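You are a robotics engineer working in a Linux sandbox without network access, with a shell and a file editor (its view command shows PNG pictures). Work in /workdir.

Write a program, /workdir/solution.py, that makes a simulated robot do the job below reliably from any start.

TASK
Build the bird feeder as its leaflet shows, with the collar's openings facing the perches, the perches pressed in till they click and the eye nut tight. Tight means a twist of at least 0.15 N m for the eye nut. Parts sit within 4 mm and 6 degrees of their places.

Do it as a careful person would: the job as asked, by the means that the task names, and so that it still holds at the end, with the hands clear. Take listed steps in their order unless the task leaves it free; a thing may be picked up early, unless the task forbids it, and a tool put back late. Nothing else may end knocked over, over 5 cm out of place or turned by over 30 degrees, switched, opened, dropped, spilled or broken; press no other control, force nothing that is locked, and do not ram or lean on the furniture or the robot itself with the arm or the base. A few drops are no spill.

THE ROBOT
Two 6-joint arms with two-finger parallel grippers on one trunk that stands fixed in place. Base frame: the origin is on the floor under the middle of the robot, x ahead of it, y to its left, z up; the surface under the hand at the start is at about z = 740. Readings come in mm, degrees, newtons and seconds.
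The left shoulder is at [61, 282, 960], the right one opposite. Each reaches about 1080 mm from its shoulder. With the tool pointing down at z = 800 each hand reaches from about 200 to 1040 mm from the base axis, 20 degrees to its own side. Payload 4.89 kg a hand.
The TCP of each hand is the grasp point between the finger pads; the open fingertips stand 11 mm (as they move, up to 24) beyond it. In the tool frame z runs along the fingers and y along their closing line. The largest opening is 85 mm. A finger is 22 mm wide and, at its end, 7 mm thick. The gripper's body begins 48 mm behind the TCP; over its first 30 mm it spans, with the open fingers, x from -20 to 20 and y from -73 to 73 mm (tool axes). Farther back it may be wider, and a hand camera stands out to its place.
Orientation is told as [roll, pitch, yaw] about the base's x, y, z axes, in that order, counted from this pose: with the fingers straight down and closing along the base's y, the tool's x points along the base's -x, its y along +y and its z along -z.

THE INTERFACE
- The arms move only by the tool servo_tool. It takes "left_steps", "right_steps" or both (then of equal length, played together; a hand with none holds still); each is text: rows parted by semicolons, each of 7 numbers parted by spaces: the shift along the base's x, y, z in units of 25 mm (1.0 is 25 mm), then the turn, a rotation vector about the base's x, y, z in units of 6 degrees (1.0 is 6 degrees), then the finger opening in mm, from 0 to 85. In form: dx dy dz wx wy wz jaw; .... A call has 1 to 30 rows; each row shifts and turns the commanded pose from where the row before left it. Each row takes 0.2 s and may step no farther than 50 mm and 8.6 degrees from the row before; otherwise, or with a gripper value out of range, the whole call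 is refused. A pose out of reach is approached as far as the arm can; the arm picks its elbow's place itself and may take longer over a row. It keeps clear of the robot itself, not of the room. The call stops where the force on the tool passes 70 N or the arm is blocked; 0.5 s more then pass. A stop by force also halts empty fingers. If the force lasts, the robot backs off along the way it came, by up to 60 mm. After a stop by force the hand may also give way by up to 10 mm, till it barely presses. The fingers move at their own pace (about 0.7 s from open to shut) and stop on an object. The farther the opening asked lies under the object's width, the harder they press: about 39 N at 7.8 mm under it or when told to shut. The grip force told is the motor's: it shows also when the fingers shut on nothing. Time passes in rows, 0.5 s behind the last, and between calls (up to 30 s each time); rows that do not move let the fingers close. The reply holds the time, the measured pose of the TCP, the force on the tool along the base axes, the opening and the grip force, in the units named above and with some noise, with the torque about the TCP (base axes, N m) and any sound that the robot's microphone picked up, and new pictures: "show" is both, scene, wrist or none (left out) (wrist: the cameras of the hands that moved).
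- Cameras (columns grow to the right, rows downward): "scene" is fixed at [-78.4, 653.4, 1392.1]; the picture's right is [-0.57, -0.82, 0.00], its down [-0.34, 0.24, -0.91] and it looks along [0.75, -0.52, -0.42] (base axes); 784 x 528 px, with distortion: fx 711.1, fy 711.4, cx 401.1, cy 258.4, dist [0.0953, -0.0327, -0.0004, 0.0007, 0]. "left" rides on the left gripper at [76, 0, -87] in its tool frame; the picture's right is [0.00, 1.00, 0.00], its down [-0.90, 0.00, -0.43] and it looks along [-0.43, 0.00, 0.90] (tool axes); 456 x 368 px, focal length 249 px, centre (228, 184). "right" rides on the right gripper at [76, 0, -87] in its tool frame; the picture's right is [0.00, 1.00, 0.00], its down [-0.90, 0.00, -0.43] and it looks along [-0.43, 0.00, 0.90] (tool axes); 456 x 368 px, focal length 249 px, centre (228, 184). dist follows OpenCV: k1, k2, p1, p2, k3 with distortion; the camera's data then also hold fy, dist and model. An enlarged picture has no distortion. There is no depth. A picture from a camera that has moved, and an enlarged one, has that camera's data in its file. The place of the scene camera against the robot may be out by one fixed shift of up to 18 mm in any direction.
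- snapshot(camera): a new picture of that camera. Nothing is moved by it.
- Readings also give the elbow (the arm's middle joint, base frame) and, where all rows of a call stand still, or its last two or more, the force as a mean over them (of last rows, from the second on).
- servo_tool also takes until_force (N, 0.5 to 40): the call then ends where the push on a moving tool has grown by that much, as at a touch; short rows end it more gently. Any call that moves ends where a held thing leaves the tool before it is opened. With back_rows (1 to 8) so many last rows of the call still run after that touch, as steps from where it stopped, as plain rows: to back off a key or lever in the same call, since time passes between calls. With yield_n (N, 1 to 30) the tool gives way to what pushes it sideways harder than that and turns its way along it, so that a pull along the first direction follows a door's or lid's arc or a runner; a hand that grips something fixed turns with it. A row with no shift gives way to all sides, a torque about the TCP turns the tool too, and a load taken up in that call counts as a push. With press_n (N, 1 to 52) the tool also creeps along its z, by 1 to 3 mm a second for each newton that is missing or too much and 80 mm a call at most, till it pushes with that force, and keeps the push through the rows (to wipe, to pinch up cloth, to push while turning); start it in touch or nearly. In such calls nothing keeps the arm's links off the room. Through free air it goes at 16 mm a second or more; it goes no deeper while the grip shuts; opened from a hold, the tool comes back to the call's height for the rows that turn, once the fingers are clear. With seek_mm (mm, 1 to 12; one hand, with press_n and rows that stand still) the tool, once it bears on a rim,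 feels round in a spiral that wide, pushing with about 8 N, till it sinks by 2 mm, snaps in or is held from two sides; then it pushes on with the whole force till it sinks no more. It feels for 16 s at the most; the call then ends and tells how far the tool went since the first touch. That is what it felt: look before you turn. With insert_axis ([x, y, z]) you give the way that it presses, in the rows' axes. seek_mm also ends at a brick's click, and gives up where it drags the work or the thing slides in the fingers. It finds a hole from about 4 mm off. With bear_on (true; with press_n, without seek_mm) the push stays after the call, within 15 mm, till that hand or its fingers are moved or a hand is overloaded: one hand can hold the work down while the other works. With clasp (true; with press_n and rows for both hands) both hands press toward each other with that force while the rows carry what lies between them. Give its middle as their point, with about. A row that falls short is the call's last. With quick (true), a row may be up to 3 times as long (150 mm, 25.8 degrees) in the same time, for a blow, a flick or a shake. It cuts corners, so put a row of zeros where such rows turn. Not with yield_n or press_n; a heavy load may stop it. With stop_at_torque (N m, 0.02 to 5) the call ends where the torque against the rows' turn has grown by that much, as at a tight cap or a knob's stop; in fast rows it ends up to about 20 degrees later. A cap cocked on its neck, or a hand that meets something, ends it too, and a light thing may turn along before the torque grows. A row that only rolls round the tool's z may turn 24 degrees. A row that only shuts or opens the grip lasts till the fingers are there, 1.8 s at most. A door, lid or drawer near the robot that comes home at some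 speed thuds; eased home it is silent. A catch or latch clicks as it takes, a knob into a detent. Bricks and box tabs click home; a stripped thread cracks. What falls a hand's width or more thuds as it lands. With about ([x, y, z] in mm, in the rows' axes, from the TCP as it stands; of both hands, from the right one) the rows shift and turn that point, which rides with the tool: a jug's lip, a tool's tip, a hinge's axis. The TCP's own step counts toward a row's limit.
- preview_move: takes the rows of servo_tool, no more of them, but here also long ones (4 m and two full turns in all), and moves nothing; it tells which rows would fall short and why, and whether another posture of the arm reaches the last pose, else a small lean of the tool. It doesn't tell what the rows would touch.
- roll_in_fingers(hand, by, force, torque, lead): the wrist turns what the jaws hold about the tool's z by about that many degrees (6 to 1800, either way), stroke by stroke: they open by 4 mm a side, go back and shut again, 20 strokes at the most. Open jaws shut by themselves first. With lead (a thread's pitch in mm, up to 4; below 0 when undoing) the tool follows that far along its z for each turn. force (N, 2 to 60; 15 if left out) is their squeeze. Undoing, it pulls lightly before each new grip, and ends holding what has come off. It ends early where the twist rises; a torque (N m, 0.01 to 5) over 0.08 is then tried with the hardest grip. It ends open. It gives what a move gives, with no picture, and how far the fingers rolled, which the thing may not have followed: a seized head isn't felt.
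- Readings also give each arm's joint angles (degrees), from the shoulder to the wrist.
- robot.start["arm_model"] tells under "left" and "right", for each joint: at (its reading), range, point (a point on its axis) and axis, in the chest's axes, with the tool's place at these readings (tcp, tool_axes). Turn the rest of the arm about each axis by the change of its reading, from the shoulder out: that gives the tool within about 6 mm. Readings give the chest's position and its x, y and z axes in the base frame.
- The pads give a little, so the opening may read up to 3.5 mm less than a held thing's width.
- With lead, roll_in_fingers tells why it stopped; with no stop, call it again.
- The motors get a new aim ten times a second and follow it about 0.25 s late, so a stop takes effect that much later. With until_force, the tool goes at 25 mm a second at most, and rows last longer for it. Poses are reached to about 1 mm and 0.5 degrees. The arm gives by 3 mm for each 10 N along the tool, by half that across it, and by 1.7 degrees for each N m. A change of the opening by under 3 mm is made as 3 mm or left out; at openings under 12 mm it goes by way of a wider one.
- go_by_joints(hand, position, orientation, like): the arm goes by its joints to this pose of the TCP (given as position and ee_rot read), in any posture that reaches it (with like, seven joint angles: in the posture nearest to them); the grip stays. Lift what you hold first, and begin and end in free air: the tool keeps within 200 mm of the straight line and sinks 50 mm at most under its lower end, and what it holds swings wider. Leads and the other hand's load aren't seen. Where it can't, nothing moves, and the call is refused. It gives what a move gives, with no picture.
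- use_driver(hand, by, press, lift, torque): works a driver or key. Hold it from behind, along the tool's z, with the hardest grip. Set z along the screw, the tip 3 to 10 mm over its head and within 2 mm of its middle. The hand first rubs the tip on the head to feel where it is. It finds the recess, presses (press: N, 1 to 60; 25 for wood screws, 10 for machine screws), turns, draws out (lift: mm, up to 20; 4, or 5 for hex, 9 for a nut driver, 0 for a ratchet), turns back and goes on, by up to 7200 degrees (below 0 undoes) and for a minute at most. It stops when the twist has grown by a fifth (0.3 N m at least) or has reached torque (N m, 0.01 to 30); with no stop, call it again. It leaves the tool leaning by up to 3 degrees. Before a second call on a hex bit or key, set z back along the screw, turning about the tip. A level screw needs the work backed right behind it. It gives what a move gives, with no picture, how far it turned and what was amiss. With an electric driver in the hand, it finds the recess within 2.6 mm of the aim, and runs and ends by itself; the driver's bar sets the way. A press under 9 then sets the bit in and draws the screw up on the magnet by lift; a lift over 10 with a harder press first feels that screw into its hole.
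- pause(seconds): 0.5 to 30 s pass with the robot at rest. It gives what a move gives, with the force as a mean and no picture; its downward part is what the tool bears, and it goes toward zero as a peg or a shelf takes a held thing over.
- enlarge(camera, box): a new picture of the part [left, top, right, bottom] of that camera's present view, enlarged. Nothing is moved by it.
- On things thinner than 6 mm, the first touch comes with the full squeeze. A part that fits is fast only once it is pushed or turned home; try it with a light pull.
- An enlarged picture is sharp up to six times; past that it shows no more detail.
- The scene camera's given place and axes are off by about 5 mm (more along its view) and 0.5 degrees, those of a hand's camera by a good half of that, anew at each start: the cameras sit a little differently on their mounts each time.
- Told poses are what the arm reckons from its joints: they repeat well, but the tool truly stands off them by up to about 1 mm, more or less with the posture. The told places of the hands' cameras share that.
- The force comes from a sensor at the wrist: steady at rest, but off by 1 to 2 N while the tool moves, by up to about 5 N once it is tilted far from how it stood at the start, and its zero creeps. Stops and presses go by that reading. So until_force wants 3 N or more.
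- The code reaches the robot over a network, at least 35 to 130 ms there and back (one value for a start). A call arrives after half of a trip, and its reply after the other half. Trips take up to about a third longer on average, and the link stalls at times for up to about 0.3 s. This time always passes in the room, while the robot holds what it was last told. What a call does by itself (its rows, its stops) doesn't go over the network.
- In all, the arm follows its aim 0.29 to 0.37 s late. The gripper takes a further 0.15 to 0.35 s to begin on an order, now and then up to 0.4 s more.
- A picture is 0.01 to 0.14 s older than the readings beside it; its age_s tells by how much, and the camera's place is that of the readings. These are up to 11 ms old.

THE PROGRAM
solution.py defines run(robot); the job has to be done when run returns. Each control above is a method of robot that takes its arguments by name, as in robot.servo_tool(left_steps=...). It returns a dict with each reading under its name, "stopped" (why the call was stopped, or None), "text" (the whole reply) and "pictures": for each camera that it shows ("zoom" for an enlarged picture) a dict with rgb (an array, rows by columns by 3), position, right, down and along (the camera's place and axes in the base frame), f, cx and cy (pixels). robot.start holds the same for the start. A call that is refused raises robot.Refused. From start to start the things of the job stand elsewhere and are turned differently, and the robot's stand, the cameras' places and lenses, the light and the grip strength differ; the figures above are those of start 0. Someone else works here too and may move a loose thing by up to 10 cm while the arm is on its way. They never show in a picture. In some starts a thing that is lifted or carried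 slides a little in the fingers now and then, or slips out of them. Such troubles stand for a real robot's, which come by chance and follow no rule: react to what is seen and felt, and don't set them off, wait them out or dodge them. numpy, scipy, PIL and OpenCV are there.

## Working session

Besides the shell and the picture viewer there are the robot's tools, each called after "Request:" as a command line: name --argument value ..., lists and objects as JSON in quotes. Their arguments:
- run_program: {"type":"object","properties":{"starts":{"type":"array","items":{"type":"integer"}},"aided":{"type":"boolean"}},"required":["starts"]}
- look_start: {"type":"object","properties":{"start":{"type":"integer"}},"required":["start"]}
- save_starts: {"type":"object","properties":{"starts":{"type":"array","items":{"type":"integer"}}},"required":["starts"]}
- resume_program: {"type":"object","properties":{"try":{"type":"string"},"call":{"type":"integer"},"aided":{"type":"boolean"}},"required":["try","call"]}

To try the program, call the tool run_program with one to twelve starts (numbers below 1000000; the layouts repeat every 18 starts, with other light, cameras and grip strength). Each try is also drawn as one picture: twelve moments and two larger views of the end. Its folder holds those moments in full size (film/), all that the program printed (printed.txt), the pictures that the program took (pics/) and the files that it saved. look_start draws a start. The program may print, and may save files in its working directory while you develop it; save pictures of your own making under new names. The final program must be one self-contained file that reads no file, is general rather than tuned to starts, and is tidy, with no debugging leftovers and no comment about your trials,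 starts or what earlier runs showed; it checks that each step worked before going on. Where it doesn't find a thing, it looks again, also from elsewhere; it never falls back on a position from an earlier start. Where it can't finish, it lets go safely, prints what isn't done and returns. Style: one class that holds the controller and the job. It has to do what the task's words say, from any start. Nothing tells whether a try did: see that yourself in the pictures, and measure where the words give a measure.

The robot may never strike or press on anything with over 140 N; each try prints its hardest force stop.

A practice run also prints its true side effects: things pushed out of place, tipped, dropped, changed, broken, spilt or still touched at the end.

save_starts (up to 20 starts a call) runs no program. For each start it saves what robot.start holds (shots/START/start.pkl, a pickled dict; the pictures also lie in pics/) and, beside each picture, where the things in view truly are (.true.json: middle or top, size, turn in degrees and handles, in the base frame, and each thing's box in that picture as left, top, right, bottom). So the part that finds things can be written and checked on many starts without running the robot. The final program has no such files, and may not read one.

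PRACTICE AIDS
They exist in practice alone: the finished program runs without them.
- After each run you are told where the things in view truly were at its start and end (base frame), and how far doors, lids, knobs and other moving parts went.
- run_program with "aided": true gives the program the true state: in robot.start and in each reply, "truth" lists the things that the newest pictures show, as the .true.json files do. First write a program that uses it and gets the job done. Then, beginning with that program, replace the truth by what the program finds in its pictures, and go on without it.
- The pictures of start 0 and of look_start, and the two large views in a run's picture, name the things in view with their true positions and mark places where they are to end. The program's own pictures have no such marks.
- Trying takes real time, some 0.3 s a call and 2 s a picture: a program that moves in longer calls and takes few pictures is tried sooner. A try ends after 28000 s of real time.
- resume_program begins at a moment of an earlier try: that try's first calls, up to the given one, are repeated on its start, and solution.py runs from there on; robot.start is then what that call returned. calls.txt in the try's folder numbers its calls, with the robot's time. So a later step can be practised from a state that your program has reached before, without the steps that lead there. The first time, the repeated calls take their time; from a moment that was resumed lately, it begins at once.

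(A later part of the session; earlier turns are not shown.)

```bash
cd /workdir && cat src/d_look.py
```

```text
    # ---- Looking

    def viewpoint(self, hand, point, distance, yaw, lean, name=None):
        """A free tool pose, near the wished yaw and lean, from which the camera sees a point."""
        arm, cloud = self.arms[hand], self.obstacles()
        others = self.obstacles(name) if name else np.empty((0, 3))
        others = others[others[:, 2] > point[2] + 10] - point
        yaw += np.degrees(np.arctan2(*(point - arm.base)[1::-1])) / 2
        options = sorted((abs(turn - yaw) / 40 + abs(tilt - lean) / 20 + 2 * (far - 1), turn, tilt, far)
                         for turn in range(-120, 121, 15) for tilt in (0, 12, 25, 38)
                         for far in (1, 1.25, 1.6))
        best, least = None, np.inf
        for cost, turn, tilt, far in options:
            if cost > least:
                break
            tool = tool_pose((0, 0, 0), (0, -tilt, turn))
            ray = carry(tool, (-.2, 0, .98))
            tool[:3, 3] = point - ray * distance * far - carry(tool, arm.mount[:3, 3])
            room = self.clearances(hand, tool, 85, cloud)
            if room is None or room.min() < 25:
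                continue
            in_sight = np.linalg.norm(np.cross(others, ray), axis=1) < 35
            cost += min(in_sight.sum() / 30, 2) + 10 / self.links(hand, tool)[0]
            if cost < least:
                best, least = tool, cost
        if best is None:
            raise RuntimeError(f'the {hand} camera finds no place to look from')
        return best

    def look(self, hand, point, distance, yaw, lean, name=None):
        self.travel(hand, self.viewpoint(hand, point, distance, yaw, lean, name), 85)

    def survey(self, yaw=0):
        """Looks over the whole table for the parts that are loose and for what else stands there."""
        views = []
        for hand, x, y in (('left', 760, 280), ('left', 950, 280), ('left', 760, 0),
                           ('right', 950, 0), ('right', 950, -300), ('right', 760, -300)):
            self.look(hand, np.array([x, y, self.table]), 390, yaw, 12 * (x > 900))
            views.append(self.picture(hand))
        ground = np.dstack([self.cells, np.full(self.room.shape, self.table)])
        bare = np.max([self.sample(view.colours['wood'] * view.open, self.project(view, ground))
                       for view in views], axis=0) > .6
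        bare = cv2.morphologyEx(bare.astype(np.uint8), cv2.MORPH_OPEN, np.ones((3, 3)))
        top = cv2.morphologyEx(bare, cv2.MORPH_CLOSE, np.ones((19, 19)))
        self.room = top.astype(float)
        names = [name for name in ('dish',) + ORDER if name not in self.mounted]
        self.places = {name: place for name, place in self.places.items() if name == 'dish'}
        for name in names + names:
            place = self.search(name, views)
            if place is not None:
                self.places[name] = self.alike(name, place)
        for view in views:
            self.hide(view, self.things())
        seen = np.max([self.sample(view.open, self.project(view, ground)) for view in views], axis=0)
        foreign = cv2.morphologyEx(((seen > .9) & (bare == 0)).astype(np.uint8), cv2.MORPH_OPEN,
                                   np.ones((2, 2)))
        self.room = 10 * cv2.distanceTransform(top & (1 - foreign), cv2.DIST_L2, 5)
        depth = 10 * cv2.distanceTransform(foreign, cv2.DIST_L2, 5)
        behind = (depth > 0) & (depth < 110) & (np.cumsum(bare, axis=0) > 5)
        behind &= np.indices(behind.shape).sum(0) % 2 == 0
        self.clutter = np.c_[self.cells[behind], self.table + 2 * depth[behind]]
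        self.find_block()

    def alike(self, name, place):
        """Keeps the dish's yaw, which its outline does not show."""
        if name == 'dish' and name in self.places:
            return pose(place[:3, 3], (0, 0, yaw_of(self.places[name])))
        return place

    def find_block(self):
        """Notes where the block is, while both perches stand in it."""
        perches = [self.places.get(name) for name in ORDER if name.startswith('perch')]
        if all(place is not None and place[2, 2] > .9 for place in perches):
            first, second = (place[:3, 3] for place in perches)
            yaw = np.degrees(np.arctan2(*(second - first)[1::-1]))
            place = pose((*(first + second)[:2] / 2, self.table + 16), (0, 0, yaw))
            self.block = carry(place, np.mgrid[-65:66:10, -25:26:10, :1].reshape(3, -1).T)

    def spot(self, hand, name):
        """Brings the places of a part and of its neighbours up to date from one picture."""
        view, found = self.picture(hand), False
        loose = self.things().keys() - self.mounted.keys()
        for other in sorted(loose, key=lambda other: (other != name, other)):
            part, place = part_of(other), self.places[other]
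            if other != name and self.showing(view, part, place) < .99:
                continue
            score, shifted = self.match(view, part, place, 6)
            if score < .6 or other == name != 'dish':
                better = self.search(other, [view], place[:3, 3])
                if better is not None and self.match(view, part, better, 1)[0] > score + .03:
                    self.places[other] = shifted = self.alike(other, better)
                    score = .6
            if other == name and score > .35:
                self.places[name], found = shifted, True
        self.find_block()
        return found

    def close_up(self, hand, name, place):
        """An enlarged picture of a part, without what other parts hide of it."""
        part = part_of(name)
        view = self.picture(hand, carry(place, part.corners))
        eye = self.camera(view)[:3, 3]

        def distance(other, there):
            return np.linalg.norm(carry(there, part_of(other).middle) - eye)

        self.hide(view, {other: there for other, there in self.things().items()
                         if other not in (name, 'dish')
                         and (name == 'dish' or distance(other, there) < distance(name, place))})
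        return view

    def find(self, hand, name, yaw=0, lean=0):
        """Brings a hand's camera over a part, looking elsewhere if it is not where it was."""
        part = part_of(name)
        for turn in (0, 45, -45, 0):
            if name not in self.places:
                self.survey(turn)
            if name in self.places:
                self.look(hand, carry(self.places[name], part.middle), 190 + 1.5 * part.radius,
                          yaw + turn, lean, name)
                if self.spot(hand, name):
                    return
                if turn:
                    self.survey(turn)
        raise RuntimeError(f'the {name} is not to be seen')

    def fit_resting(self, views, name, place, slack=1):
        """Fits a part that rests on the table, starting from about where it is."""
        part = part_of(name)
        rest = min(part.rests, key=lambda rest: abs(cosine(rest[0]) - place[2, 2]))
        heading = heading_of(place, rest)
        place = self.resting(part, rest, heading, carry(place, part.middle))
        turn = 8 if part.keyed or part.flat or rest[0] % 180 else .1
        spread = ((6, 6, 1.5, 12 * part.flat + .1, 2, turn) if rest[0] % 180
                  else (6, 6, slack, .1 * slack, .1 * slack, turn))
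        return self.fit(views, part, place, spread, pose(turn=(0, 0, heading)))

    def fit_dish(self, view, slack=1):
        place = self.match(view, PARTS['dish'], self.places['dish'], 12)[1]
        place = self.fit_resting([view], 'dish', place, slack)[0]
        if 'perch 2' not in self.mounted:
            place = self.socket_yaw(view, place)
        return self.fit_resting([view], 'dish', place, slack)

    def measure(self, hand, name):
        """Finds the exact pose of a part on the table, with the hand that is to use it."""
        part = part_of(name)
        self.find(hand, name, *(-40, 25) * (name == 'collar'))
        views = [self.close_up(hand, name, self.places[name])]
        place, agreeing = (self.fit_dish(views[0]) if name == 'dish'
                           else self.fit_resting(views, name, self.places[name]))
        if name == 'collar' or part.flat or place[2, 2] < .9:
            self.look(hand, carry(place, part.middle), 190 + 1.5 * part.radius, 40, 25, name)
            views.append(self.close_up(hand, name, place))
            place, agreeing = self.fit_resting(views, name, place)
        if agreeing < .5:
            raise RuntimeError(f'the {name} does not look as expected')
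        if name == 'collar' and place[2, 2] > .9:
            place = self.arch_yaw(views, place)
        self.places[name] = place

    def calibrate(self, hand):
        """Finds from views of the dish how a camera sits on its hand."""
        views, singly = [], []
        self.arms[hand].correction = pose()
        self.find(hand, 'dish', -55)
        for distance, yaw, lean in ((205, -35, 38), (205, 35, 38), (400, 55, 0), (0, 0, 0)):
            views.append(self.close_up(hand, 'dish', self.places['dish']))
            place = self.places['dish'] = self.fit_dish(views[-1], 6)[0]
            singly.append(inverse(self.camera(views[-1])) @ place)
            if distance:
                self.look(hand, place[:3, 3], distance, yaw, lean, 'dish')
        for slack in (9, .02):
            level = pose((*place[:2, 3], self.table), (0, 0, yaw_of(place)))
            place, agreeing = self.fit(views, PARTS['dish'], level, (9, 9, slack, .1, .1, 5),
                                       widths=[.8] * 4, singly=singly)
            if agreeing < .7 or np.abs(self.arms[hand].correction[:3, 3]).max() > 14:
                raise RuntimeError('the views of the dish do not agree')
            if abs(place[2, 3] - self.table) > 4:
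                self.table = place[2, 3]
        self.places['dish'] = place

    def follow_dish(self, hand):
        """Measures the dish again from where the hand is."""
        load = self.arms[hand].load
        view = self.close_up(hand, 'dish', self.places['dish'])
        if load:
            self.hide(view, {load.name: view.tool @ load.grip})
        place, agreeing = self.fit_resting([view], 'dish', self.places['dish'], .7)
        if agreeing < .55:
            self.spot(hand, 'dish')
            raise RuntimeError('the dish is not where it was')
        self.places['dish'] = place

    def follow_load(self, hand):
        """Allows for the held part having slid in the fingers; tells by how much."""
        load = self.arms[hand].load
        part, place = part_of(load.name), self.measured(hand) @ load.grip
        view = self.picture(hand, np.vstack([carry(raised(place, -sag), part.corners)
                                             for sag in (0, 12)]))
        axes = pose(turn=(0, 0, yaw_of(view.tool)))
        steady = self.fit([view], part, place, (.3, .3, .3, .2, .4, .2), axes, (2, 1.2, .8))[1]
        if steady > .65:
            return 0
        spread = (.1, .2, 4, .2, .1 if load.name.startswith('perch') else 4, .2)
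        seen, agreeing = max((self.fit([view], part, raised(place, -sag), spread, axes)
                              for sag in (0, 5, 10, 16)), key=lambda option: option[1])
        if agreeing < max(steady + .2, .55):
            return 0
        load.grip = inverse(view.tool) @ seen
        return np.linalg.norm(carry(seen, part.corners) - carry(place, part.corners), axis=1).max()

    def inspect(self, hand, name):
        """Measures how a part sits in the feeder."""
        part, views = part_of(name), []
        for yaw in (-40, 40):
            self.look(hand, carry(self.things()[name], part.middle), 220 + part.radius, yaw, 25, name)
            if not views or name != 'nut':
                self.follow_dish(hand)
            views.append(self.close_up(hand, name, self.things()[name]))
        place = self.things()[name]
        place, agreeing = max(
            (self.fit(views, part, raised(place, height) @ pose(turn=(0, 0, yaw)),
                      (2, 2, 4, 1, 1, 8 if part.flat else .1))
             for height in (0, 7, -7) for yaw in range(0, 180 if part.flat else 1, 30)),
            key=lambda option: option[1])
        off = (inverse(self.places['dish']) @ place)[:2, 3]
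        if agreeing < .5 or abs(np.hypot(*off) - SOCKET_OFFSET * name.startswith('perch')) > 6:
            del self.mounted[name]
            self.places[name] = self.resting(part, part.rests[0], 0, place[:3, 3])
            raise RuntimeError(f'the {name} is not in its place')
        if name == 'collar':
            place = self.arch_yaw(views, place)
        elif name.startswith('perch'):
            turn = wrapped(np.degrees(np.arctan2(off[1], off[0])), 180)
            self.places['dish'] = self.places['dish'] @ pose(turn=(0, 0, turn))
        self.mounted[name] = inverse(self.places['dish']) @ place
        self.places.pop(name, None)
```

```bash
cd /workdir && cat src/e_plan.py
```

```text
    # ---- Planning

    def opening(self, name, place):
        """The width across which a part is gripped as it lies, and the opening to come with."""
        width = part_of(name).width
        if place[2, 2] < .9:
            width = {'nut': 25, 'perch': 60}.get(name.split()[0], width)
        if name in self.mounted:
            return width, self.letting_go(name, width)
        return width, min(width + 24, 85)

    def grasps(self, name, place):
        """Tool poses that take a part as it lies, each with a cost and the height to come from."""
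        part, (width, opening) = part_of(name), self.opening(name, place)
        axis, top = place[:3, 2], carry(place, part.surface)[:, 2].max()
        if axis[2] > .9:
            yaws = yaw_of(place) + np.array([90, -90]) if part.flat else np.arange(-150, 151, 15)
            options = [(.4 * rank, yaw, lean) for yaw in yaws for rank, lean in enumerate(part.leans)]
        else:
            heading = np.degrees(np.arctan2(axis[1], axis[0]))
            options = [(0, heading + turn, lean) for turn in (0, 180)
                       for lean in (-50, -44, -36, -20, 0, 20, 36, 44)]
        for cost, yaw, lean in options:
            corner = 11 * sine(abs(lean))
            if axis[2] > .9:
                depth = part.depth
                point = carry(place, (0, 0, part.floor + depth * cosine(lean) + corner))
            else:
                point = carry(place, (0, 0, part.waist))
                headroom = point[2] - self.table - 1.8 - corner
                depth = np.clip(headroom / cosine(lean), 5, 9)
                point[2] += max(depth * cosine(lean) - headroom, 0)
            tool = tool_pose(point, (0, -lean, wrapped(yaw))) @ pose((0, 0, depth - fingertip(width)))
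            yield cost, tool, top + 12 - (point[2] - depth * cosine(lean) - corner)

    def holding(self, name, grip, goal):
        """The tool pose that holds a part at a goal. On the table it may be left to tip upright."""
        tool = goal @ inverse(grip)
        _, pitch, yaw = angles_of(tool)
        up = tool[2, :3]
        lean = np.degrees(np.arctan2(-up[0], -up[2]))
        allowed = np.clip(lean, -48, 44)
        if lean == allowed:
            return tool
        if abs(lean - allowed) > 28 or name != 'nut':
            return None
        tool = tool_pose((0, 0, 0), (0, -allowed, yaw))
        place = tool @ grip
        tool[:3, 3] = goal[:3, 3] - (*place[:2, 3], carry(place, part_of(name).corners)[:, 2].min())
        lowest = carry(tool, [(x, 0, fingertip(25)) for x in (-11, 11)])[:, 2].min()
        return raised(tool, max(self.table + 1.5 - lowest, 0))

    def plan(self, name, place, goals, hands=HANDS):
        """The easiest way to take a part from a pose to one of the goals, or None.

        A goal is a cost, a pose of the part and the height from which it is lowered there.
        """
        width, opening = self.opening(name, place)
        cloud, best, known = self.obstacles(name), None, {}
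        picks = [(cost + self.strain(hand, tool, opening, cloud, rise), hand, tool, rise)
                 for cost, tool, rise in self.grasps(name, place) for hand in hands]
        for cost, hand, tool, rise in sorted(picks, key=lambda pick: pick[0]):
            grip = inverse(tool) @ place
            for extra, goal, drop in goals:
                if cost + extra >= (best.cost if best else np.inf):
                    continue
                there = self.holding(name, grip, goal)
                if there is None or (name == 'nut' and drop > 25 and there[2, 2] > -.99):
                    continue
                key = (hand, *np.round(np.r_[there[:3, 3] / 2, angles_of(there)]))
                if key not in known:
                    known[key] = self.strain(hand, there, self.letting_go(name, width), cloud, drop)
                total = cost + extra + known[key] + abs(yaw_of(there) - yaw_of(tool)) / 150
                if total < (best.cost if best else np.inf):
                    best = SimpleNamespace(cost=total, hand=hand, tool=tool, rise=rise, goal=goal,
                                           drop=drop, final=True)
        return best

    @staticmethod
    def letting_go(name, width):
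        """The opening with which a part is let go."""
        return width + (8 if name.startswith('perch') else 14)

    def seats(self, name):
        """The goals that are a part's place in the feeder."""
        part, dish = part_of(name), self.places['dish']
        drop = part.entry - part.seat + (25 if part.entry == ROD_TIP else 35)
        places = [dish @ pose((0, 0, part.seat))]
        if name.startswith('perch'):
            taken = [seat[0, 3] for other, seat in self.mounted.items() if other.startswith('perch')]
            places = [places[0] @ pose((x, 0, 0)) for x in (SOCKET_OFFSET, -SOCKET_OFFSET)
                      if not any(x * other > 0 for other in taken)]
        yaws = yaw_of(dish) + np.array([0, 180]) if part.keyed else np.arange(-180, 180, 15)
        return [(0, pose(place[:3, 3], (0, 0, yaw)), drop) for place in places for yaw in yaws]

    def mounting(self, name, place, hands=HANDS):
        """The easiest way to take a part from a pose straight to its place in the feeder."""
        if place[2, 2] < .9 and not name.startswith('perch'):
            return None
        if name == 'nut':
            hands = [hand for hand in hands if self.screwing_room(hand, self.places['dish']) > 8]
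        return self.plan(name, place, self.seats(name), hands)

    def screwing_room(self, hand, dish):
        """The reach that an arm has to spare with its tool upright over the rod."""
        return self.links(hand, tool_pose(carry(dish, (0, 0, ROD_TIP + 60)), (0, 0, 0)))[0]

    def free_spots(self, name):
        """Points of the table where a part has room, each with how much."""
        part = part_of(name)
        spots = self.cells[self.room > part.radius + 25]
        cloud = self.obstacles(name)[::3, :2]
        room = np.array([np.linalg.norm(cloud - spot, axis=1).min() for spot in spots]) - part.radius
        return np.c_[spots, np.full(len(spots), self.table)], room

    def staging(self, name):
        """A way to set a part down on the table so that it is easier to take."""
        part, place = part_of(name), self.places[name]
        spots, room = self.free_spots(name)
        users = [hand for hand in HANDS
                 if name != 'nut' or self.screwing_room(hand, self.places['dish']) > 8] or HANDS
        distances = np.array([np.linalg.norm(spots - self.arms[hand].base, axis=1) for hand in users])
        costs = (np.linalg.norm(spots - place[:3, 3], axis=1) / 250 + 40 / np.clip(room, 1, 90)
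                 + np.maximum(distances.min(0) - 790, 0) / 40
                 + np.maximum(distances.max(0) - 870, 0) / 80)
        chosen = []
        for index in np.argsort(costs):
            if room[index] > 25 and len(chosen) < 8 and all(
                    np.linalg.norm(spots[index] - spot) > 50 for spot in chosen):
                chosen.append(spots[index])
        for spot in chosen:
            yaws = np.arange(-180, 180, 15 if place[2, 2] > .9 else 30)
            goals = [(0, pose(spot, (0, 0, yaw)), 25) for yaw in yaws]
            if part.keyed or part.flat:
                ways = [self.mounting(name, goal) for _, goal, _ in goals[:len(goals) // 2:2]]
                ways = [way for way in ways for _ in range(2)][:len(goals) // 2] * 2
                goals = [(way.cost, *goal[1:]) for way, goal in zip(ways, goals) if way]
            elif not self.mounting(name, goals[0][1]):
                continue
            way = self.plan(name, place, goals)
            if way:
                return way
        if place[2, 2] < .9:
            rest = (np.degrees(np.arccos(place[2, 2])), 0, 0)
            return self.plan(name, place, [
                (rank / 2 + abs(yaw - 180) / 30, self.resting(part, rest, yaw, spot), 25)
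                for rank, spot in enumerate(chosen) for yaw in range(120, 241, 15)])
        return None

    def next_move(self, name):
        """The way to a part's place in the feeder, or first to a better place on the table."""
        way = self.mounting(name, self.places[name])
        if not (way and way.cost < 9) and not name.startswith('perch'):
            other = self.staging(name)
            if other and not (way and way.cost < other.cost):
                other.final = False
                return other
        return way

    def can_finish(self, dish):
        """Goes through the job in thought: whether it can be done with the dish at a pose."""
        if max(self.screwing_room(hand, dish) for hand in HANDS) < 20:
            return False
        known = self.places, self.mounted
        self.places, self.mounted = {**self.places, 'dish': dish}, dict(self.mounted)
        try:
            for name in [name for name in ORDER if name in self.places.keys() - self.mounted.keys()]:
                for _ in range(3):
                    way = self.next_move(name)
                    if not way or way.cost > 8:
                        return False
                    self.places[name] = way.goal
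                    if way.final:
                        break
                self.mounted[name] = inverse(dish) @ self.places.pop(name)
            return True
        finally:
            self.places, self.mounted = known

    def dish_goal(self):
        """The nearest free pose of the dish in which the arms can finish the feeder, or None."""
        dish = self.places['dish']
        options = sorted(
            ((np.linalg.norm(spot - dish[:3, 3]) / 40 + abs(turn) / 30 + 10 / room, turn, spot)
             for spot, room in zip(*self.free_spots('dish')) for turn in (0, -25, 25, -55, 55, 90)
             if room > 12 and max(self.screwing_room(hand, pose(spot)) for hand in HANDS) > 26),
            key=lambda option: option[0])
        tried = []
        for _, turn, spot in options:
            if len(tried) < 50 and not any(
                    turn == other and np.linalg.norm(spot - there) < 35 for other, there in tried):
                tried.append((turn, spot))
                goal = pose(spot, (0, 0, yaw_of(dish) + turn))
                if self.plan('dish', dish, [(0, goal, 15)]) and self.can_finish(goal):
                    return goal
        return pose(tried[0][1], (0, 0, yaw_of(dish))) if tried else None
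```

```bash
cd /workdir && cat src/f_job.py
```

```text
    # ---- Handling

    def take(self, name, way):
        """Grips a part that has just been measured."""
        hand, part, place = way.hand, part_of(name), self.things()[name]
        arm, (width, opening) = self.arms[hand], self.opening(name, place)
        self.travel(hand, raised(way.tool, way.rise), opening)
        view = self.close_up(hand, name, place)
        seen, agreeing = self.fit([view], part, place, (3, 3, .5, .2, .2, 2))
        if agreeing < .25 or np.linalg.norm((seen - place)[:3, 3]) > 4:
            raise RuntimeError(f'the {name} is not where it was')
        if not self.glide(hand, way.tool, 5, 1, until_force=7):
            if np.linalg.norm((self.measured(hand) - way.tool)[:3, 3]) > 3:
                raise RuntimeError(f'the fingers met something on the way to the {name}')
        self.shut(hand, name, width)
        grip = inverse(self.measured(hand)) @ place
        grip[1, 3] -= carry(grip, (0, 0, part.floor))[1]
        arm.load = SimpleNamespace(name=name, grip=grip, width=self.gap(hand), origin=place)

    def shut(self, hand, name, width):
        self.arms[hand].jaw = 0
        self.servo(hand, [np.zeros(6)] * 8)
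        if not width - min(4.5, width / 2) < self.gap(hand) < width + 3:
            raise RuntimeError(f'the fingers did not get hold of the {name}')

    def lift(self, name, way):
        """Takes a part off the table and makes sure that it has come along."""
        self.take(name, way)
        self.move(way.hand, raised(self.arms[way.hand].aim, 8 if name == 'dish' else 18), 6)
        if name != 'dish' and self.follow_load(way.hand) > 4:
            self.lower(way.hand, way.tool)
            self.let_go(way.hand)
            raise RuntimeError(f'the {name} slid in the fingers')

    def lower(self, hand, tool, beyond=3):
        """Lowers the tool to a pose till it touches; tells how far above the pose it stayed."""
        arm = self.arms[hand]
        free = self.measured(hand)[2, 3] - tool[2, 3] < 14 or self.glide(
            hand, raised(tool, 6), 4, until_force=6)
        if free:
            self.glide(hand, raised(tool, -beyond), 1.5, 1, until_force=4)
        self.check_hold(hand)
        arm.aim[:3, 3] = self.measured(hand)[:3, 3]
        return arm.aim[2, 3] - tool[2, 3]

    def let_go(self, hand):
        """Opens the fingers and lifts them clear of what they held."""
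        arm = self.arms[hand]
        load, arm.load = arm.load, None
        top = carry(arm.aim @ load.grip, part_of(load.name).surface)[:, 2].max()
        self.set_jaw(hand, self.letting_go(load.name, load.width))
        self.move(hand, raised(arm.aim, max(top + 40 - arm.aim[2, 3], 30)), 15)

    def set_down(self, hand, goal, drop):
        """Sets the held part down on the table."""
        load = self.arms[hand].load
        part, tool = part_of(load.name), self.holding(load.name, load.grip, goal)
        self.travel(hand, raised(tool, drop))
        self.lower(hand, tool, 6)
        place = self.measured(hand) @ load.grip
        rest = min(part.rests, key=lambda rest: abs(cosine(rest[0]) - goal[2, 2]))
        self.places[load.name] = self.resting(part, rest, heading_of(place, rest),
                                              carry(place, part.middle))
        self.mounted.pop(load.name, None)
        self.let_go(hand)

    def put_aside(self, hand):
        """Sets the held part down as it is, on a free spot near where it came from."""
        arm = self.arms[hand]
        load, cloud = arm.load, self.obstacles()
        part, (spots, room) = part_of(load.name), self.free_spots(load.name)
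        costs = np.linalg.norm(spots - load.origin[:3, 3], axis=1) + 3000 / np.clip(room, 1, 60)
        for spot, there in itertools.product(spots[np.argsort(costs)[:120]],
                                             (load.origin, arm.aim @ load.grip)):
            goal = pose(spot - there[:3, 3]) @ there
            goal = raised(goal, self.table - carry(goal, part.surface)[:, 2].min())
            tool = self.holding(load.name, load.grip, goal)
            if tool is not None and self.strain(hand, tool, load.width + 14, cloud, 25) < np.inf:
                return self.set_down(hand, goal, 25)
        self.lower(hand, raised(arm.aim, self.table - arm.aim[2, 3]))
        return self.let_go(hand)

    def insert(self, name, way):
        """Brings the held part to its place in the feeder; tells whether it went all the way."""
        hand, part = way.hand, part_of(name)
        seat = inverse(self.places['dish']) @ way.goal
        self.travel(hand, raised(way.goal @ inverse(self.arms[hand].load.grip), way.drop))
        self.mounted[name] = seat
        slid = self.follow_load(hand)
        self.follow_dish(hand)
        goal, load = self.places['dish'] @ seat, self.arms[hand].load
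        if slid and self.strain(hand, goal @ inverse(load.grip), load.width, self.obstacles(),
                                way.drop) == np.inf:
            raise RuntimeError(f'the {name} slid too far in the fingers')
        return self.feel_in(hand, goal, part.entry - part.seat + 4)

    def feel_in(self, hand, goal, height):
        """Lowers the held part to a goal from a height, feeling for the way where it is stopped."""
        arm = self.arms[hand]
        name, grip = arm.load.name, arm.load.grip
        tool = pose(goal[:3, 3], (0, 0, yaw_of(goal))) @ inverse(grip)
        if np.linalg.norm(turn_of(tool @ inverse(arm.aim))) < 1.2:
            tool[:3, :3] = arm.aim[:3, :3]
        self.move(hand, raised(tool, height + 2), 10)
        tool[:3, 3] = goal[:3, 3] - self.measured(hand)[:3, :3] @ grip[:3, 3]
        self.move(hand, raised(tool, height), 10)
        engaged = part_of(name).entry - part_of(name).seat - 4
        aim, least = tool, np.inf
        while (short := self.lower(hand, aim)) > 1.5:
            if short < least - 5:
                tool, least = aim, short
                probes = list(carry(pose(turn=(0, 0, yaw_of(tool))), PROBES))
                probes = probes[:6] if short < engaged else probes
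            if not probes and short < engaged:
                return False
            if not probes:
                raise RuntimeError(f'the {name} does not go in')
            aim = pose(probes.pop(0)) @ tool
            self.move(hand, raised(arm.aim, 4), 4, 0)
            self.move(hand, raised(aim, arm.aim[2, 3] - aim[2, 3]), 4)
        return True

    def click_home(self, name):
        """Presses on the middle of a perch with the edge of the shut fingertips till it clicks."""
        place = self.things()[name]
        bar, cloud = carry(place, (0, 0, 36)), self.obstacles(name)
        options = []
        for hand, turn, lean in itertools.product(HANDS, (90, -90), (8, 18, 30, 38)):
            for side in (1, -1):
                tool = tool_pose(bar, (0, -side * lean, wrapped(yaw_of(place) + turn)))
                tool = tool @ pose((-10 * side, 0, -fingertip(0)))
                options.append((self.strain(hand, tool, 0, cloud, 20) + lean / 20, hand, tool))
        cost, hand, tool = min(options, key=lambda option: option[0])
        if cost == np.inf:
            raise RuntimeError(f'the {name} cannot be pressed')
        self.travel(hand, raised(tool, 13), 0)
        if abs(self.lower(hand, tool, 5)) > 4.5:
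            raise RuntimeError(f'the fingers missed the {name}')
        for _ in range(35):
            if self.clicks or self.force(hand)[2] > 56 or self.measured(hand)[2, 3] < tool[2, 3] - 8:
                break
            self.glide(hand, raised(self.arms[hand].aim, -1.5), 1.5, 2)
        self.move(hand, raised(tool, 25), 10)
        if not self.clicks:
            raise RuntimeError(f'the {name} does not click')

    def twist(self, hand):
        return self.reading[hand + '_wrist_torque'][2]

    def screw(self, hand):
        """Turns the nut down by half turns, pressing so that the feeder does not turn along."""
        arm, idle = self.arms[hand], self.twist(hand)
        last = np.degrees(np.arctan2(*(self.places['dish'][:3, 3] - arm.base)[1::-1])) - 125
        for _ in range(24):
            if yaw_of(arm.aim) < last + 30:
                load, arm.load = arm.load, None
                self.set_jaw(hand, 42)
                self.move(hand, tool_pose(arm.aim[:3, 3] + (0, 0, 1), (0, 0, yaw_of(arm.aim) + 180)))
                self.shut(hand, 'nut', PARTS['nut'].width)
                arm.load = load
            angle = min(yaw_of(arm.aim) - last, 180)
            count = int(angle / 7.5) + 1
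            free = self.servo(hand, [(0, 0, 0, 0, 0, -angle / count)] * count, press_n=8,
                              stop_at_torque=.12)
            self.tight = not free and self.tighten(hand, idle)
            arm.aim = self.measured(hand)
            if self.tight:
                return

    def tighten(self, hand, idle):
        """Turns on in small steps, pressing ever harder; tells whether the twist is reached."""
        for press in range(12, 25):
            self.servo(hand, [(0, 0, 0, 0, 0, -1)] * 3 + [np.zeros(6)] * 2, press_n=press)
            if self.twist(hand) - idle > 2 * TIGHT:
                break
        return self.twist(hand) - idle > 1.5 * TIGHT

    # ---- The job

    def persist(self, step, *arguments, tries=4):
        """Runs a step again, after clearing the hands, as long as something gets in its way."""
        for attempt in range(tries):
            try:
                if attempt:
                    self.clear_hands()
                return step(*arguments)
            except Exception as trouble:
                self.report(trouble)
        raise RuntimeError('giving up')

    def report(self, trouble):
        print(f'Trouble: {trouble}.')
        self.troubled = True

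    def clear_hands(self):
        """Puts down what a hand holds and lifts the fingers clear."""
        for hand, arm in self.arms.items():
            if arm.load:
                self.put_aside(hand)
            if arm.aim[2, 3] < self.table + 260:
                self.set_jaw(hand, max(arm.jaw, self.gap(hand) + 8))
                self.glide(hand, self.within_reach(
                    hand, raised(arm.aim, self.table + 260 - arm.aim[2, 3])), 20)

    def nearest(self, name):
        """The hand that is nearest to a part."""
        if name not in self.things():
            self.survey()
        if name not in self.things():
            raise RuntimeError(f'the {name} is not to be seen')
        point = self.things()[name][:3, 3]
        return min(HANDS, key=lambda hand: np.linalg.norm(point - self.arms[hand].base))

    def decide(self, name, planner):
        """Plans a move of a part, and plans it again once the hand has had a close look."""
        nearest = self.nearest(name)
        way, measured = planner(name), []
        while (hand := way.hand if way else nearest) not in measured:
            self.measure(hand, name)
            way, measured = planner(name), measured + [hand]
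        return way

    def place_dish(self):
        """Moves the dish if the arms could not finish the feeder there; tells whether it did."""
        self.troubled = False
        if 'roof' in self.mounted or self.can_finish(self.places['dish']):
            return False
        goal = self.dish_goal()
        way = goal is not None and self.decide(
            'dish', lambda name: self.plan(name, self.places[name], [(0, goal, 15)]))
        if way:
            self.lift('dish', way)
            self.set_down(way.hand, goal, way.drop)
            self.measure(way.hand, 'dish')
        return bool(way)

    def fetch(self, name):
        """Takes a part so that it can be fitted, by way of the table if it needs a new grip."""
        for _ in range(6):
            way = self.decide(name, self.next_move)
            if (self.troubled or not way) and self.place_dish():
                continue
            if not way:
                break
            self.lift(name, way)
            if way.final:
                return way
            self.set_down(way.hand, way.goal, way.drop)
        raise RuntimeError(f'the arms find no way to fit the {name}')

    def sits(self, name):
        """Whether a part was seen to sit as it should."""
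        seat = self.mounted[name]
        if name == 'nut':
            return self.tight and seat[2, 3] < NUT_HOME + 3
        return (seat[2, 3] < part_of(name).seat + 2.5
                and (not part_of(name).keyed or abs(wrapped(yaw_of(seat), 180)) < 2.5))

    def set_right(self, hand, name):
        """Grips a part in the feeder again, and seats it or screws it on."""
        part, dish, place = part_of(name), self.places['dish'], self.things()[name]
        yaw = yaw_of(place) - part.keyed * wrapped(yaw_of(self.mounted[name]), 180)
        goal = pose((*place[:2, 3], dish[2, 3] + part.seat), (0, 0, yaw))
        way = self.plan(name, place, [(0, goal, 30)], [hand])
        if not way:
            hand = other_hand(hand)
            self.inspect(hand, name)
            way = self.plan(name, self.things()[name], [(0, goal, 30)], [hand])
        if not way:
            raise RuntimeError(f'the {name} cannot be set right')
        self.take(name, way)
        if name == 'nut':
            self.screw(hand)
        else:
            self.feel_in(hand, goal, max(place[2, 3] - goal[2, 3], 0) + .5)
        self.release(hand)

    def release(self, hand):
        """Leaves the held part in the feeder."""
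        load = self.arms[hand].load
        seat = inverse(self.places['dish']) @ self.measured(hand) @ load.grip
        self.mounted[load.name] = pose(seat[:3, 3], (0, 0, yaw_of(seat)))
        self.places.pop(load.name, None)
        self.let_go(hand)

    def mount(self, name):
        """Fits a part, and sets it right till it is felt or seen to sit as it should."""
        if self.troubled:
            self.measure(self.nearest('dish'), 'dish')
        part = part_of(name)
        if name in self.mounted:
            hand = self.nearest(name)
        else:
            way = self.fetch(name)
            hand, self.clicks, self.tight = way.hand, 0, False
            seated = self.insert(name, way)
            if name == 'nut':
                self.screw(hand)
            self.release(hand)
            if seated and not (part.keyed or part.flat):
                return
        for attempt in range(5):
            self.inspect(hand, name)
            if self.sits(name) or (self.clicks and attempt > 1):
                break
            self.set_right(hand, name)
        else:
            raise RuntimeError(f'the {name} does not sit as it should')
        if name.startswith('perch') and not self.clicks:
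            self.click_home(name)

    def build(self):
        left = list(ORDER)
        try:
            self.persist(self.survey)
            for hand in HANDS:
                self.persist(self.calibrate, hand)
            self.persist(lambda: self.measure(self.nearest('nut'), 'nut'))
            self.persist(self.place_dish)
            for name in ORDER:
                self.persist(self.mount, name, tries=10)
                left.remove(name)
                print(f'Fitted the {name}.')
        except RuntimeError:
            print('Not done:', ', '.join(left))
        try:
            self.clear_hands()
            for hand in HANDS:
                self.park(hand)
        except RuntimeError as trouble:
            self.report(trouble)


def run(robot):
    FeederBuilder(robot).build()
```

```bash
cd /workdir && cat dev/hook.py && cat scratch/off.py && cat scratch/show.py && cat scratch/ed.py && cat scratch/log.sh && cat scratch/t_cal.py; ls runs | tail -20; nproc
```

```text
# ======== development hook (not part of the final program)
import pickle, sys, time, traceback
np.set_printoptions(precision=1, suppress=True, linewidth=200)
NAMES = {'feeder dish': 'dish', 'seed cone': 'cone', 'port collar': 'collar', 'perch': 'perch', 'seed tube': 'tube',
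         'tube top': 'top', 'rain roof': 'roof', 'eye nut': 'nut'}
class Proxy:
    def __init__(s, robot):
        s.robot = robot; s.start = robot.start; s.Refused = robot.Refused; s.last = None; s.calls = 0
    def __getattr__(s, name):
        f = getattr(s.robot, name)
        def call(**kw):
            s.last = f(**kw); s.calls += 1
            h = s.last.get('heard')
            if h: print('   HEARD', h, 'call', s.calls)
            return s.last
        return call
class Debug(FeederBuilder):
    count = 0
    truth = []
    def develop(self, hand, data, gap):
        stack = [f.name for f in traceback.extract_stack()[:-2] if f.name not in ('persist', 'build', 'run', '<module>')]
        self.truth = self.robot.last.get('truth') or []
        pickle.dump(dict(hand=hand, data=dict(data), gap=gap, truth=self.truth, stack=stack[-5:], places=self.places, mounted=self.mounted,
                         arms={h: vars(a) for h, a in self.arms.items()}, table=self.table, room=self.room.astype(np.float16), call=self.robot.calls,
                         block=self.block, clutter=self.clutter), open('v%03d.pkl' % self.count, 'wb'))
        self.count += 1
        return super().develop(hand, data, gap)
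    def error(self, part, place):
        kind = [k for k, p in PARTS.items() if p is part][0]
        mid = carry(place, (0, 0, {'dish': 89, 'perch': 18, 'nut': 20.7}.get(kind, part.middle[2])))
        near = [t for t in self.truth if NAMES.get(t['name']) == kind]
        tilt = np.degrees(np.arccos(np.clip(place[2, 2], -1, 1)))
        text = '%s at %s yaw %.1f tilt %.1f' % (kind, mid, yaw_of(place), tilt)
        if near:
            t = min(near, key=lambda t: np.linalg.norm(mid - t['centre']))
            text += ' ERR %s dyaw %.1f truetilt %s' % (mid - t['centre'], wrapped(yaw_of(place) - t['yaw'], 90), t['tilt'])
        return text
    def fit(self, views, part, place, *a, **k):
        out, agreeing = super().fit(views, part, place, *a, **k)
        who = '/'.join(f.name for f in traceback.extract_stack()[-3:-1])
        self.agree.append(round(float(agreeing), 2))
        if 'fit_dish' not in who and 'genexpr' not in who and 'follow_load' not in who:
            print('   v%03d %s fit %.2f moved %s' % (self.count - 1, who, agreeing, (out - place)[:3, 3]), self.error(part, out))
        return out, agreeing
    agree = []
    def measure(self, hand, name):
        super().measure(hand, name)
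        print('   MEASURED', hand, self.error(part_of(name), self.places[name]))
    def inspect(self, hand, name):
        self.agree = []
        try: super().inspect(hand, name)
        finally: print('   v%03d inspect agree' % (self.count - 1), sorted(self.agree[1 + (name != 'nut'):])[::-1][:4])
        print('   INSPECT', hand, self.mounted[name][:3, 3], 'rel yaw %.1f' % wrapped(yaw_of(self.mounted[name]), 180), self.error(part_of(name), self.things()[name]))
    def survey(self, *a):
        super().survey(*a)
        print('survey', ' '.join('%s(%d,%d)%s' % (n, *p[:2, 3], 'U' if p[2, 2] > .9 else 'L') for n, p in self.places.items()), len(self.clutter))
    def calibrate(self, h):
        super().calibrate(h); a = self.arms[h]
        print('calib', h, a.correction[:3, 3], np.round(turn_of(a.correction), 2).tolist(), 'table %.1f' % self.table)
    def take(self, name, way):
        print('TAKE', name, way.hand, 'cost %.1f' % way.cost, angles_of(way.tool), 'goal', way.goal[:3, 3], 'call', self.robot.calls, 't', self.reading['time_s'])
        super().take(name, way)
    def follow_load(self, hand):
        load = self.arms[hand].load; g = load.grip; self.agree = []
        slid = super().follow_load(hand)
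        print('   v%03d GRIP' % (self.count - 1), self.agree, 'gap', self.gap(hand), self.error(part_of(load.name), self.measured(hand) @ g))
        if load.grip is not g: print('   SLID %.1f' % slid, self.error(part_of(load.name), self.measured(hand) @ load.grip))
        return slid
    def lower(self, hand, tool, *a):
        short = super().lower(hand, tool, *a)
        print('   lower', tool[:2, 3], 'short %.1f' % short, self.force(hand))
        return short
    def use(self, control, **kw):
        n = self.clicks; before = self.reading
        r = super().use(control, **kw)
        if self.clicks > n: print('   CLICK at', [before[h + '_ft_force'][2] for h in HANDS])
        if 'press_n' in kw:
            h = 'left' if 'left_steps' in kw else 'right'
            print('   screw press', kw['press_n'], 'z', r[h + '_position'][2], 'yaw', r[h + '_ee_rot'][2], 'tz', r[h + '_wrist_torque'][2], 'gap', r[h + '_finger_gap'], 'STOP' * bool(r['stopped']))
        elif r.get('stopped') and 'until_force' not in kw: print('   STOPPED', r['stopped'])
        return r
    def report(self, trouble):
        super().report(trouble)
        print('   at call', self.robot.calls, 'picture', self.count, [f.name for f in traceback.extract_tb(trouble.__traceback__)][1:])
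        if not isinstance(trouble, RuntimeError): print('BUG', traceback.format_exc())
def run(robot):
    t = time.time()
    Debug(Proxy(robot)).build()
    print('real time %.0f' % (time.time() - t))
    print(' ' * 2600 + '.')
import sys,json,glob,pickle,time
sys.path.insert(0,'/workdir'); sys.path.insert(0,'/workdir/scratch')
from main import *
from tp import tile
np.set_printoptions(precision=2,suppress=True,linewidth=200)
NAMES={'feeder dish':'dish','seed cone':'cone','port collar':'collar','perch':'perch','seed tube':'tube','tube top':'top','rain roof':'roof','eye nut':'nut'}
def start(s): return pickle.load(open(f'/workdir/shots/{s}/start.pkl','rb'))
def builder(s): return FeederBuilder(SimpleNamespace(start=start(s)))
def truth(s):
    T={}
    for f in glob.glob(f'/workdir/shots/{s}/pics/*.true.json'):
        d=json.load(open(f)); L=d if isinstance(d,list) else d.get('things',d)
        for t in L:
            if t['name'] in NAMES: T[(NAMES[t['name']],t['centre'][0],t['centre'][1])]=t
    return T
def places(b,s):
    P={};k=0
    for (n,x,y),t in truth(s).items():
        part=PARTS[n]; m=np.array([x,y,0.])
        if n=='perch': k+=1; P['perch %d'%k]=b.resting(part,part.rests[0],t['yaw'],m)
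        elif n=='nut': P[n]=b.resting(part,part.rests[0],t['yaw']-90,m)
        else: P[n]=b.resting(part,part.rests[0],t['yaw'] if part.keyed else 0,m)
    return P
def draw(b,view,rgb,things,s=1,creases=True):
    im=cv2.resize(rgb,None,fx=s,fy=s,interpolation=cv2.INTER_CUBIC)
    op=cv2.resize(view.open,None,fx=s,fy=s)>.5; im[~op]=im[~op]*.6+np.array([0,0,100])
    for n,T in things.items():
        X=b.contour(view,part_of(n),T,creases)[0]
        for u in b.project(view,X): cv2.circle(im,tuple(np.round(((u+.5)*s-.5)*8).astype(int)),6,(255,0,255),-1,cv2.LINE_AA,3)
    return im
_B={}
def load(run,k):
    "builder in the state of picture k, the view, and the saved record"
    run=f'/workdir/runs/{run}'
    d=pickle.load(open(f'{run}/v{k:03d}.pkl','rb'))
    b=builder(0); b.places=d['places']; b.mounted=d['mounted']; b.table=d['table']; b.room=d['room'].astype(float)
    for h,a in d['arms'].items(): vars(b.arms[h]).update(a)
    return b,b.develop(d['hand'],d['data'],d['gap']),d
def paint(v):
    C={'green':(0,170,0),'red':(255,0,0),'yellow':(255,255,0),'black':(0,0,0),'pale':(200,220,255),'wood':(130,100,70)}
    im=sum(v.colours[k][...,None]*np.array(c) for k,c in C.items())
    return np.clip(im*(0.4+0.6*v.open[...,None]),0,255).astype(np.uint8)
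from off import *
# show.py RUN k:name ...   draws the truth-free state of the program on its pictures
run=sys.argv[1]; ims=[]; N=[]
for a in sys.argv[2:]:
    k,_,n=a.partition(':'); b,v,d=load(run,int(k)); th=b.things(); arm=b.arms[v.hand]
    if arm.load: th[arm.load.name]=v.tool@arm.load.grip
    ims.append(draw(b,v,d['data']['rgb'],{m:T for m,T in th.items() if n and m.startswith(n)},1) if n!='raw' else d['data']['rgb']); N.append(a+' '+d['stack'][-2 if len(d['stack'])>1 else -1])
tile(ims,min(4,len(ims)),names=N,scale=.9 if len(ims)>3 else 1)
def sub(f,a,b):
    f='/workdir/'+f; s=open(f).read(); assert s.count(a)==1,(f,a,s.count(a)); open(f,'w').write(s.replace(a,b))
def method(f,name,text):
    "replace a whole method"
    import re
    f='/workdir/'+f; s=open(f).read()
    m=re.search(r'(    @staticmethod\n)?    def %s\(.*?(?=\n    def |\n    @staticmethod|\n    # ----|\n\ndef |\Z)'%name,s,re.S); assert m,name
    open(f,'w').write(s[:m.start()]+(text.strip('\n')+'\n' if text.strip() else '')+s[m.end()+(0 if text.strip() else 1):]+('\n' if m.end()==len(s) else ''))
#!/bin/sh
# log.sh RUN pattern : short log
for d in /workdir/runs/$1*; do echo "== $(basename $d)"; grep -E "$2" $d/printed.txt | sed -E 's/ at \[[^]]*\]//; s/goal \[[^]]*\]//; s/  +/ /g' | cut -c1-${3:-150}; done
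from off import *
def cal(run,ks):
    b,v,d=load(run,ks[0]); hand=v.hand; b.arms[hand].correction=pose(); b.table=740.
    dish=PARTS['dish']; views=[];singly=[]
    for k in ks:
        dd=pickle.load(open(f'/workdir/runs/{run}/v{k:03d}.pkl','rb'))
        v=b.develop(hand,dd['data'],dd['gap']); b.hide(v,{n:p for n,p in b.things().items() if n!='dish'}); views.append(v)
        place,ag=b.fit_dish(v,6); print(k,place[:3,3],turn_of(place),'%.2f'%ag)
        singly.append(inverse(b.camera(v))@place); b.places['dish']=place
    level = pose(place[:3, 3], (0, 0, yaw_of(place)))
    P,ag=b.fit(views, dish, level, (9, 9, 9, .1, .1, 5),widths=[.8] * 5, singly=singly)
    c=b.arms[hand].correction
    print(hand,P[:3,3],turn_of(P),'%.2f'%ag,'corr',c[:3,3],turn_of(c),[t['centre'] for t in d['truth'] if 'dish' in t['name']])
if __name__=='__main__':
    cal('015_start10',[7,8,9,10]); cal('015_start10',[12,13,14,15])
011_start1
012_start1
013_start5
014_start1
014_start11
014_start14
014_start4
015_start10
016_start10
017_start10
018_start1
018_start10
018_start12
018_start5
019_start0
019_start1
019_start14
019_start16
019_start7
019_start8
2
```

```bash
cd /workdir/scratch && head -60 ../runs/019_start7/printed.txt | cut -c1-220; python3 show.py 019_start7 12:dish 13:dish 14:dish 15:dish 7:dish 8:dish 9:dish 10:dish
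```

```text
survey dish(918,-182)U cone(691,-45)U collar(1016,109)U perch 1(796,24)U perch 2(855,62)U tube(755,-145)U top(697,101)U roof(788,-375)U nut(939,-329)L 417
   v010 calibrate/calibrate fit 0.94 moved [ 1.7 -1.1 -0.3] dish at [ 916.6 -180.2  828.7] yaw -16.8 tilt 0.2 ERR [ 0.6 -0.2 -0.3] dyaw 0.2 truetilt 0
   v010 calibrate/calibrate fit 0.94 moved [ 0.  0. -0.] dish at [ 916.6 -180.2  829. ] yaw -16.8 tilt 0.2 ERR [ 0.6 -0.2 -0. ] dyaw 0.2 truetilt 0
calib left [0.1 0.4 1.9] [0.02, -0.25, 0.3] table 740.0
   v015 calibrate/calibrate fit 0.61 moved [-1.4  0.7 -5. ] dish at [ 916.5 -176.   824. ] yaw -15.0 tilt 0.6 ERR [ 0.5  4.  -5. ] dyaw 2.0 truetilt 0
Trouble: the views of the dish do not agree.
   at call 42 picture 16 ['calibrate', 'calibrate']
   v020 calibrate/calibrate fit 0.65 moved [-1.6  0.5 -4.7] dish at [ 916.6 -176.2  824.3] yaw -15.7 tilt 0.6 ERR [ 0.6  3.8 -4.7] dyaw 1.3 truetilt 0
Trouble: the views of the dish do not agree.
   at call 54 picture 21 ['calibrate', 'calibrate']
   v025 calibrate/calibrate fit 0.58 moved [-1.3  0.6 -4.8] dish at [ 916.2 -176.   824.2] yaw -17.5 tilt 0.7 ERR [ 0.2  4.  -4.8] dyaw -0.5 truetilt 0
Trouble: the views of the dish do not agree.
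   at call 65 picture 26 ['calibrate', 'calibrate']
   v030 calibrate/calibrate fit 0.55 moved [-1.4  0.9 -7.9] dish at [ 916.1 -175.5  821.1] yaw -15.8 tilt 0.9 ERR [ 0.1  4.5 -7.9] dyaw 1.2 truetilt 0
Trouble: the views of the dish do not agree.
   at call 77 picture 31 ['calibrate', 'calibrate']
Not done: cone, collar, perch 1, perch 2, tube, top, roof, nut
real time 115
...............................................................................
...............................................................................
...............................................................................
...............................................................................
...............................................................................
...............................................................................
...............................................................................
...............................................................................
...............................................................................
...............................................................................
...............................................................................
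...............................................................................
...............................................................................
...............................................................................
...............................................................................
...............................................................................
...............................................................................
...............................................................................
...............................................................................
...............................................................................
...............................................................................
...............................................................................
...............................................................................
...............................................................................
...............................................................................
...............................................................................
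...............................................................................
...............................................................................
...............................................................................
...............................................................................
```

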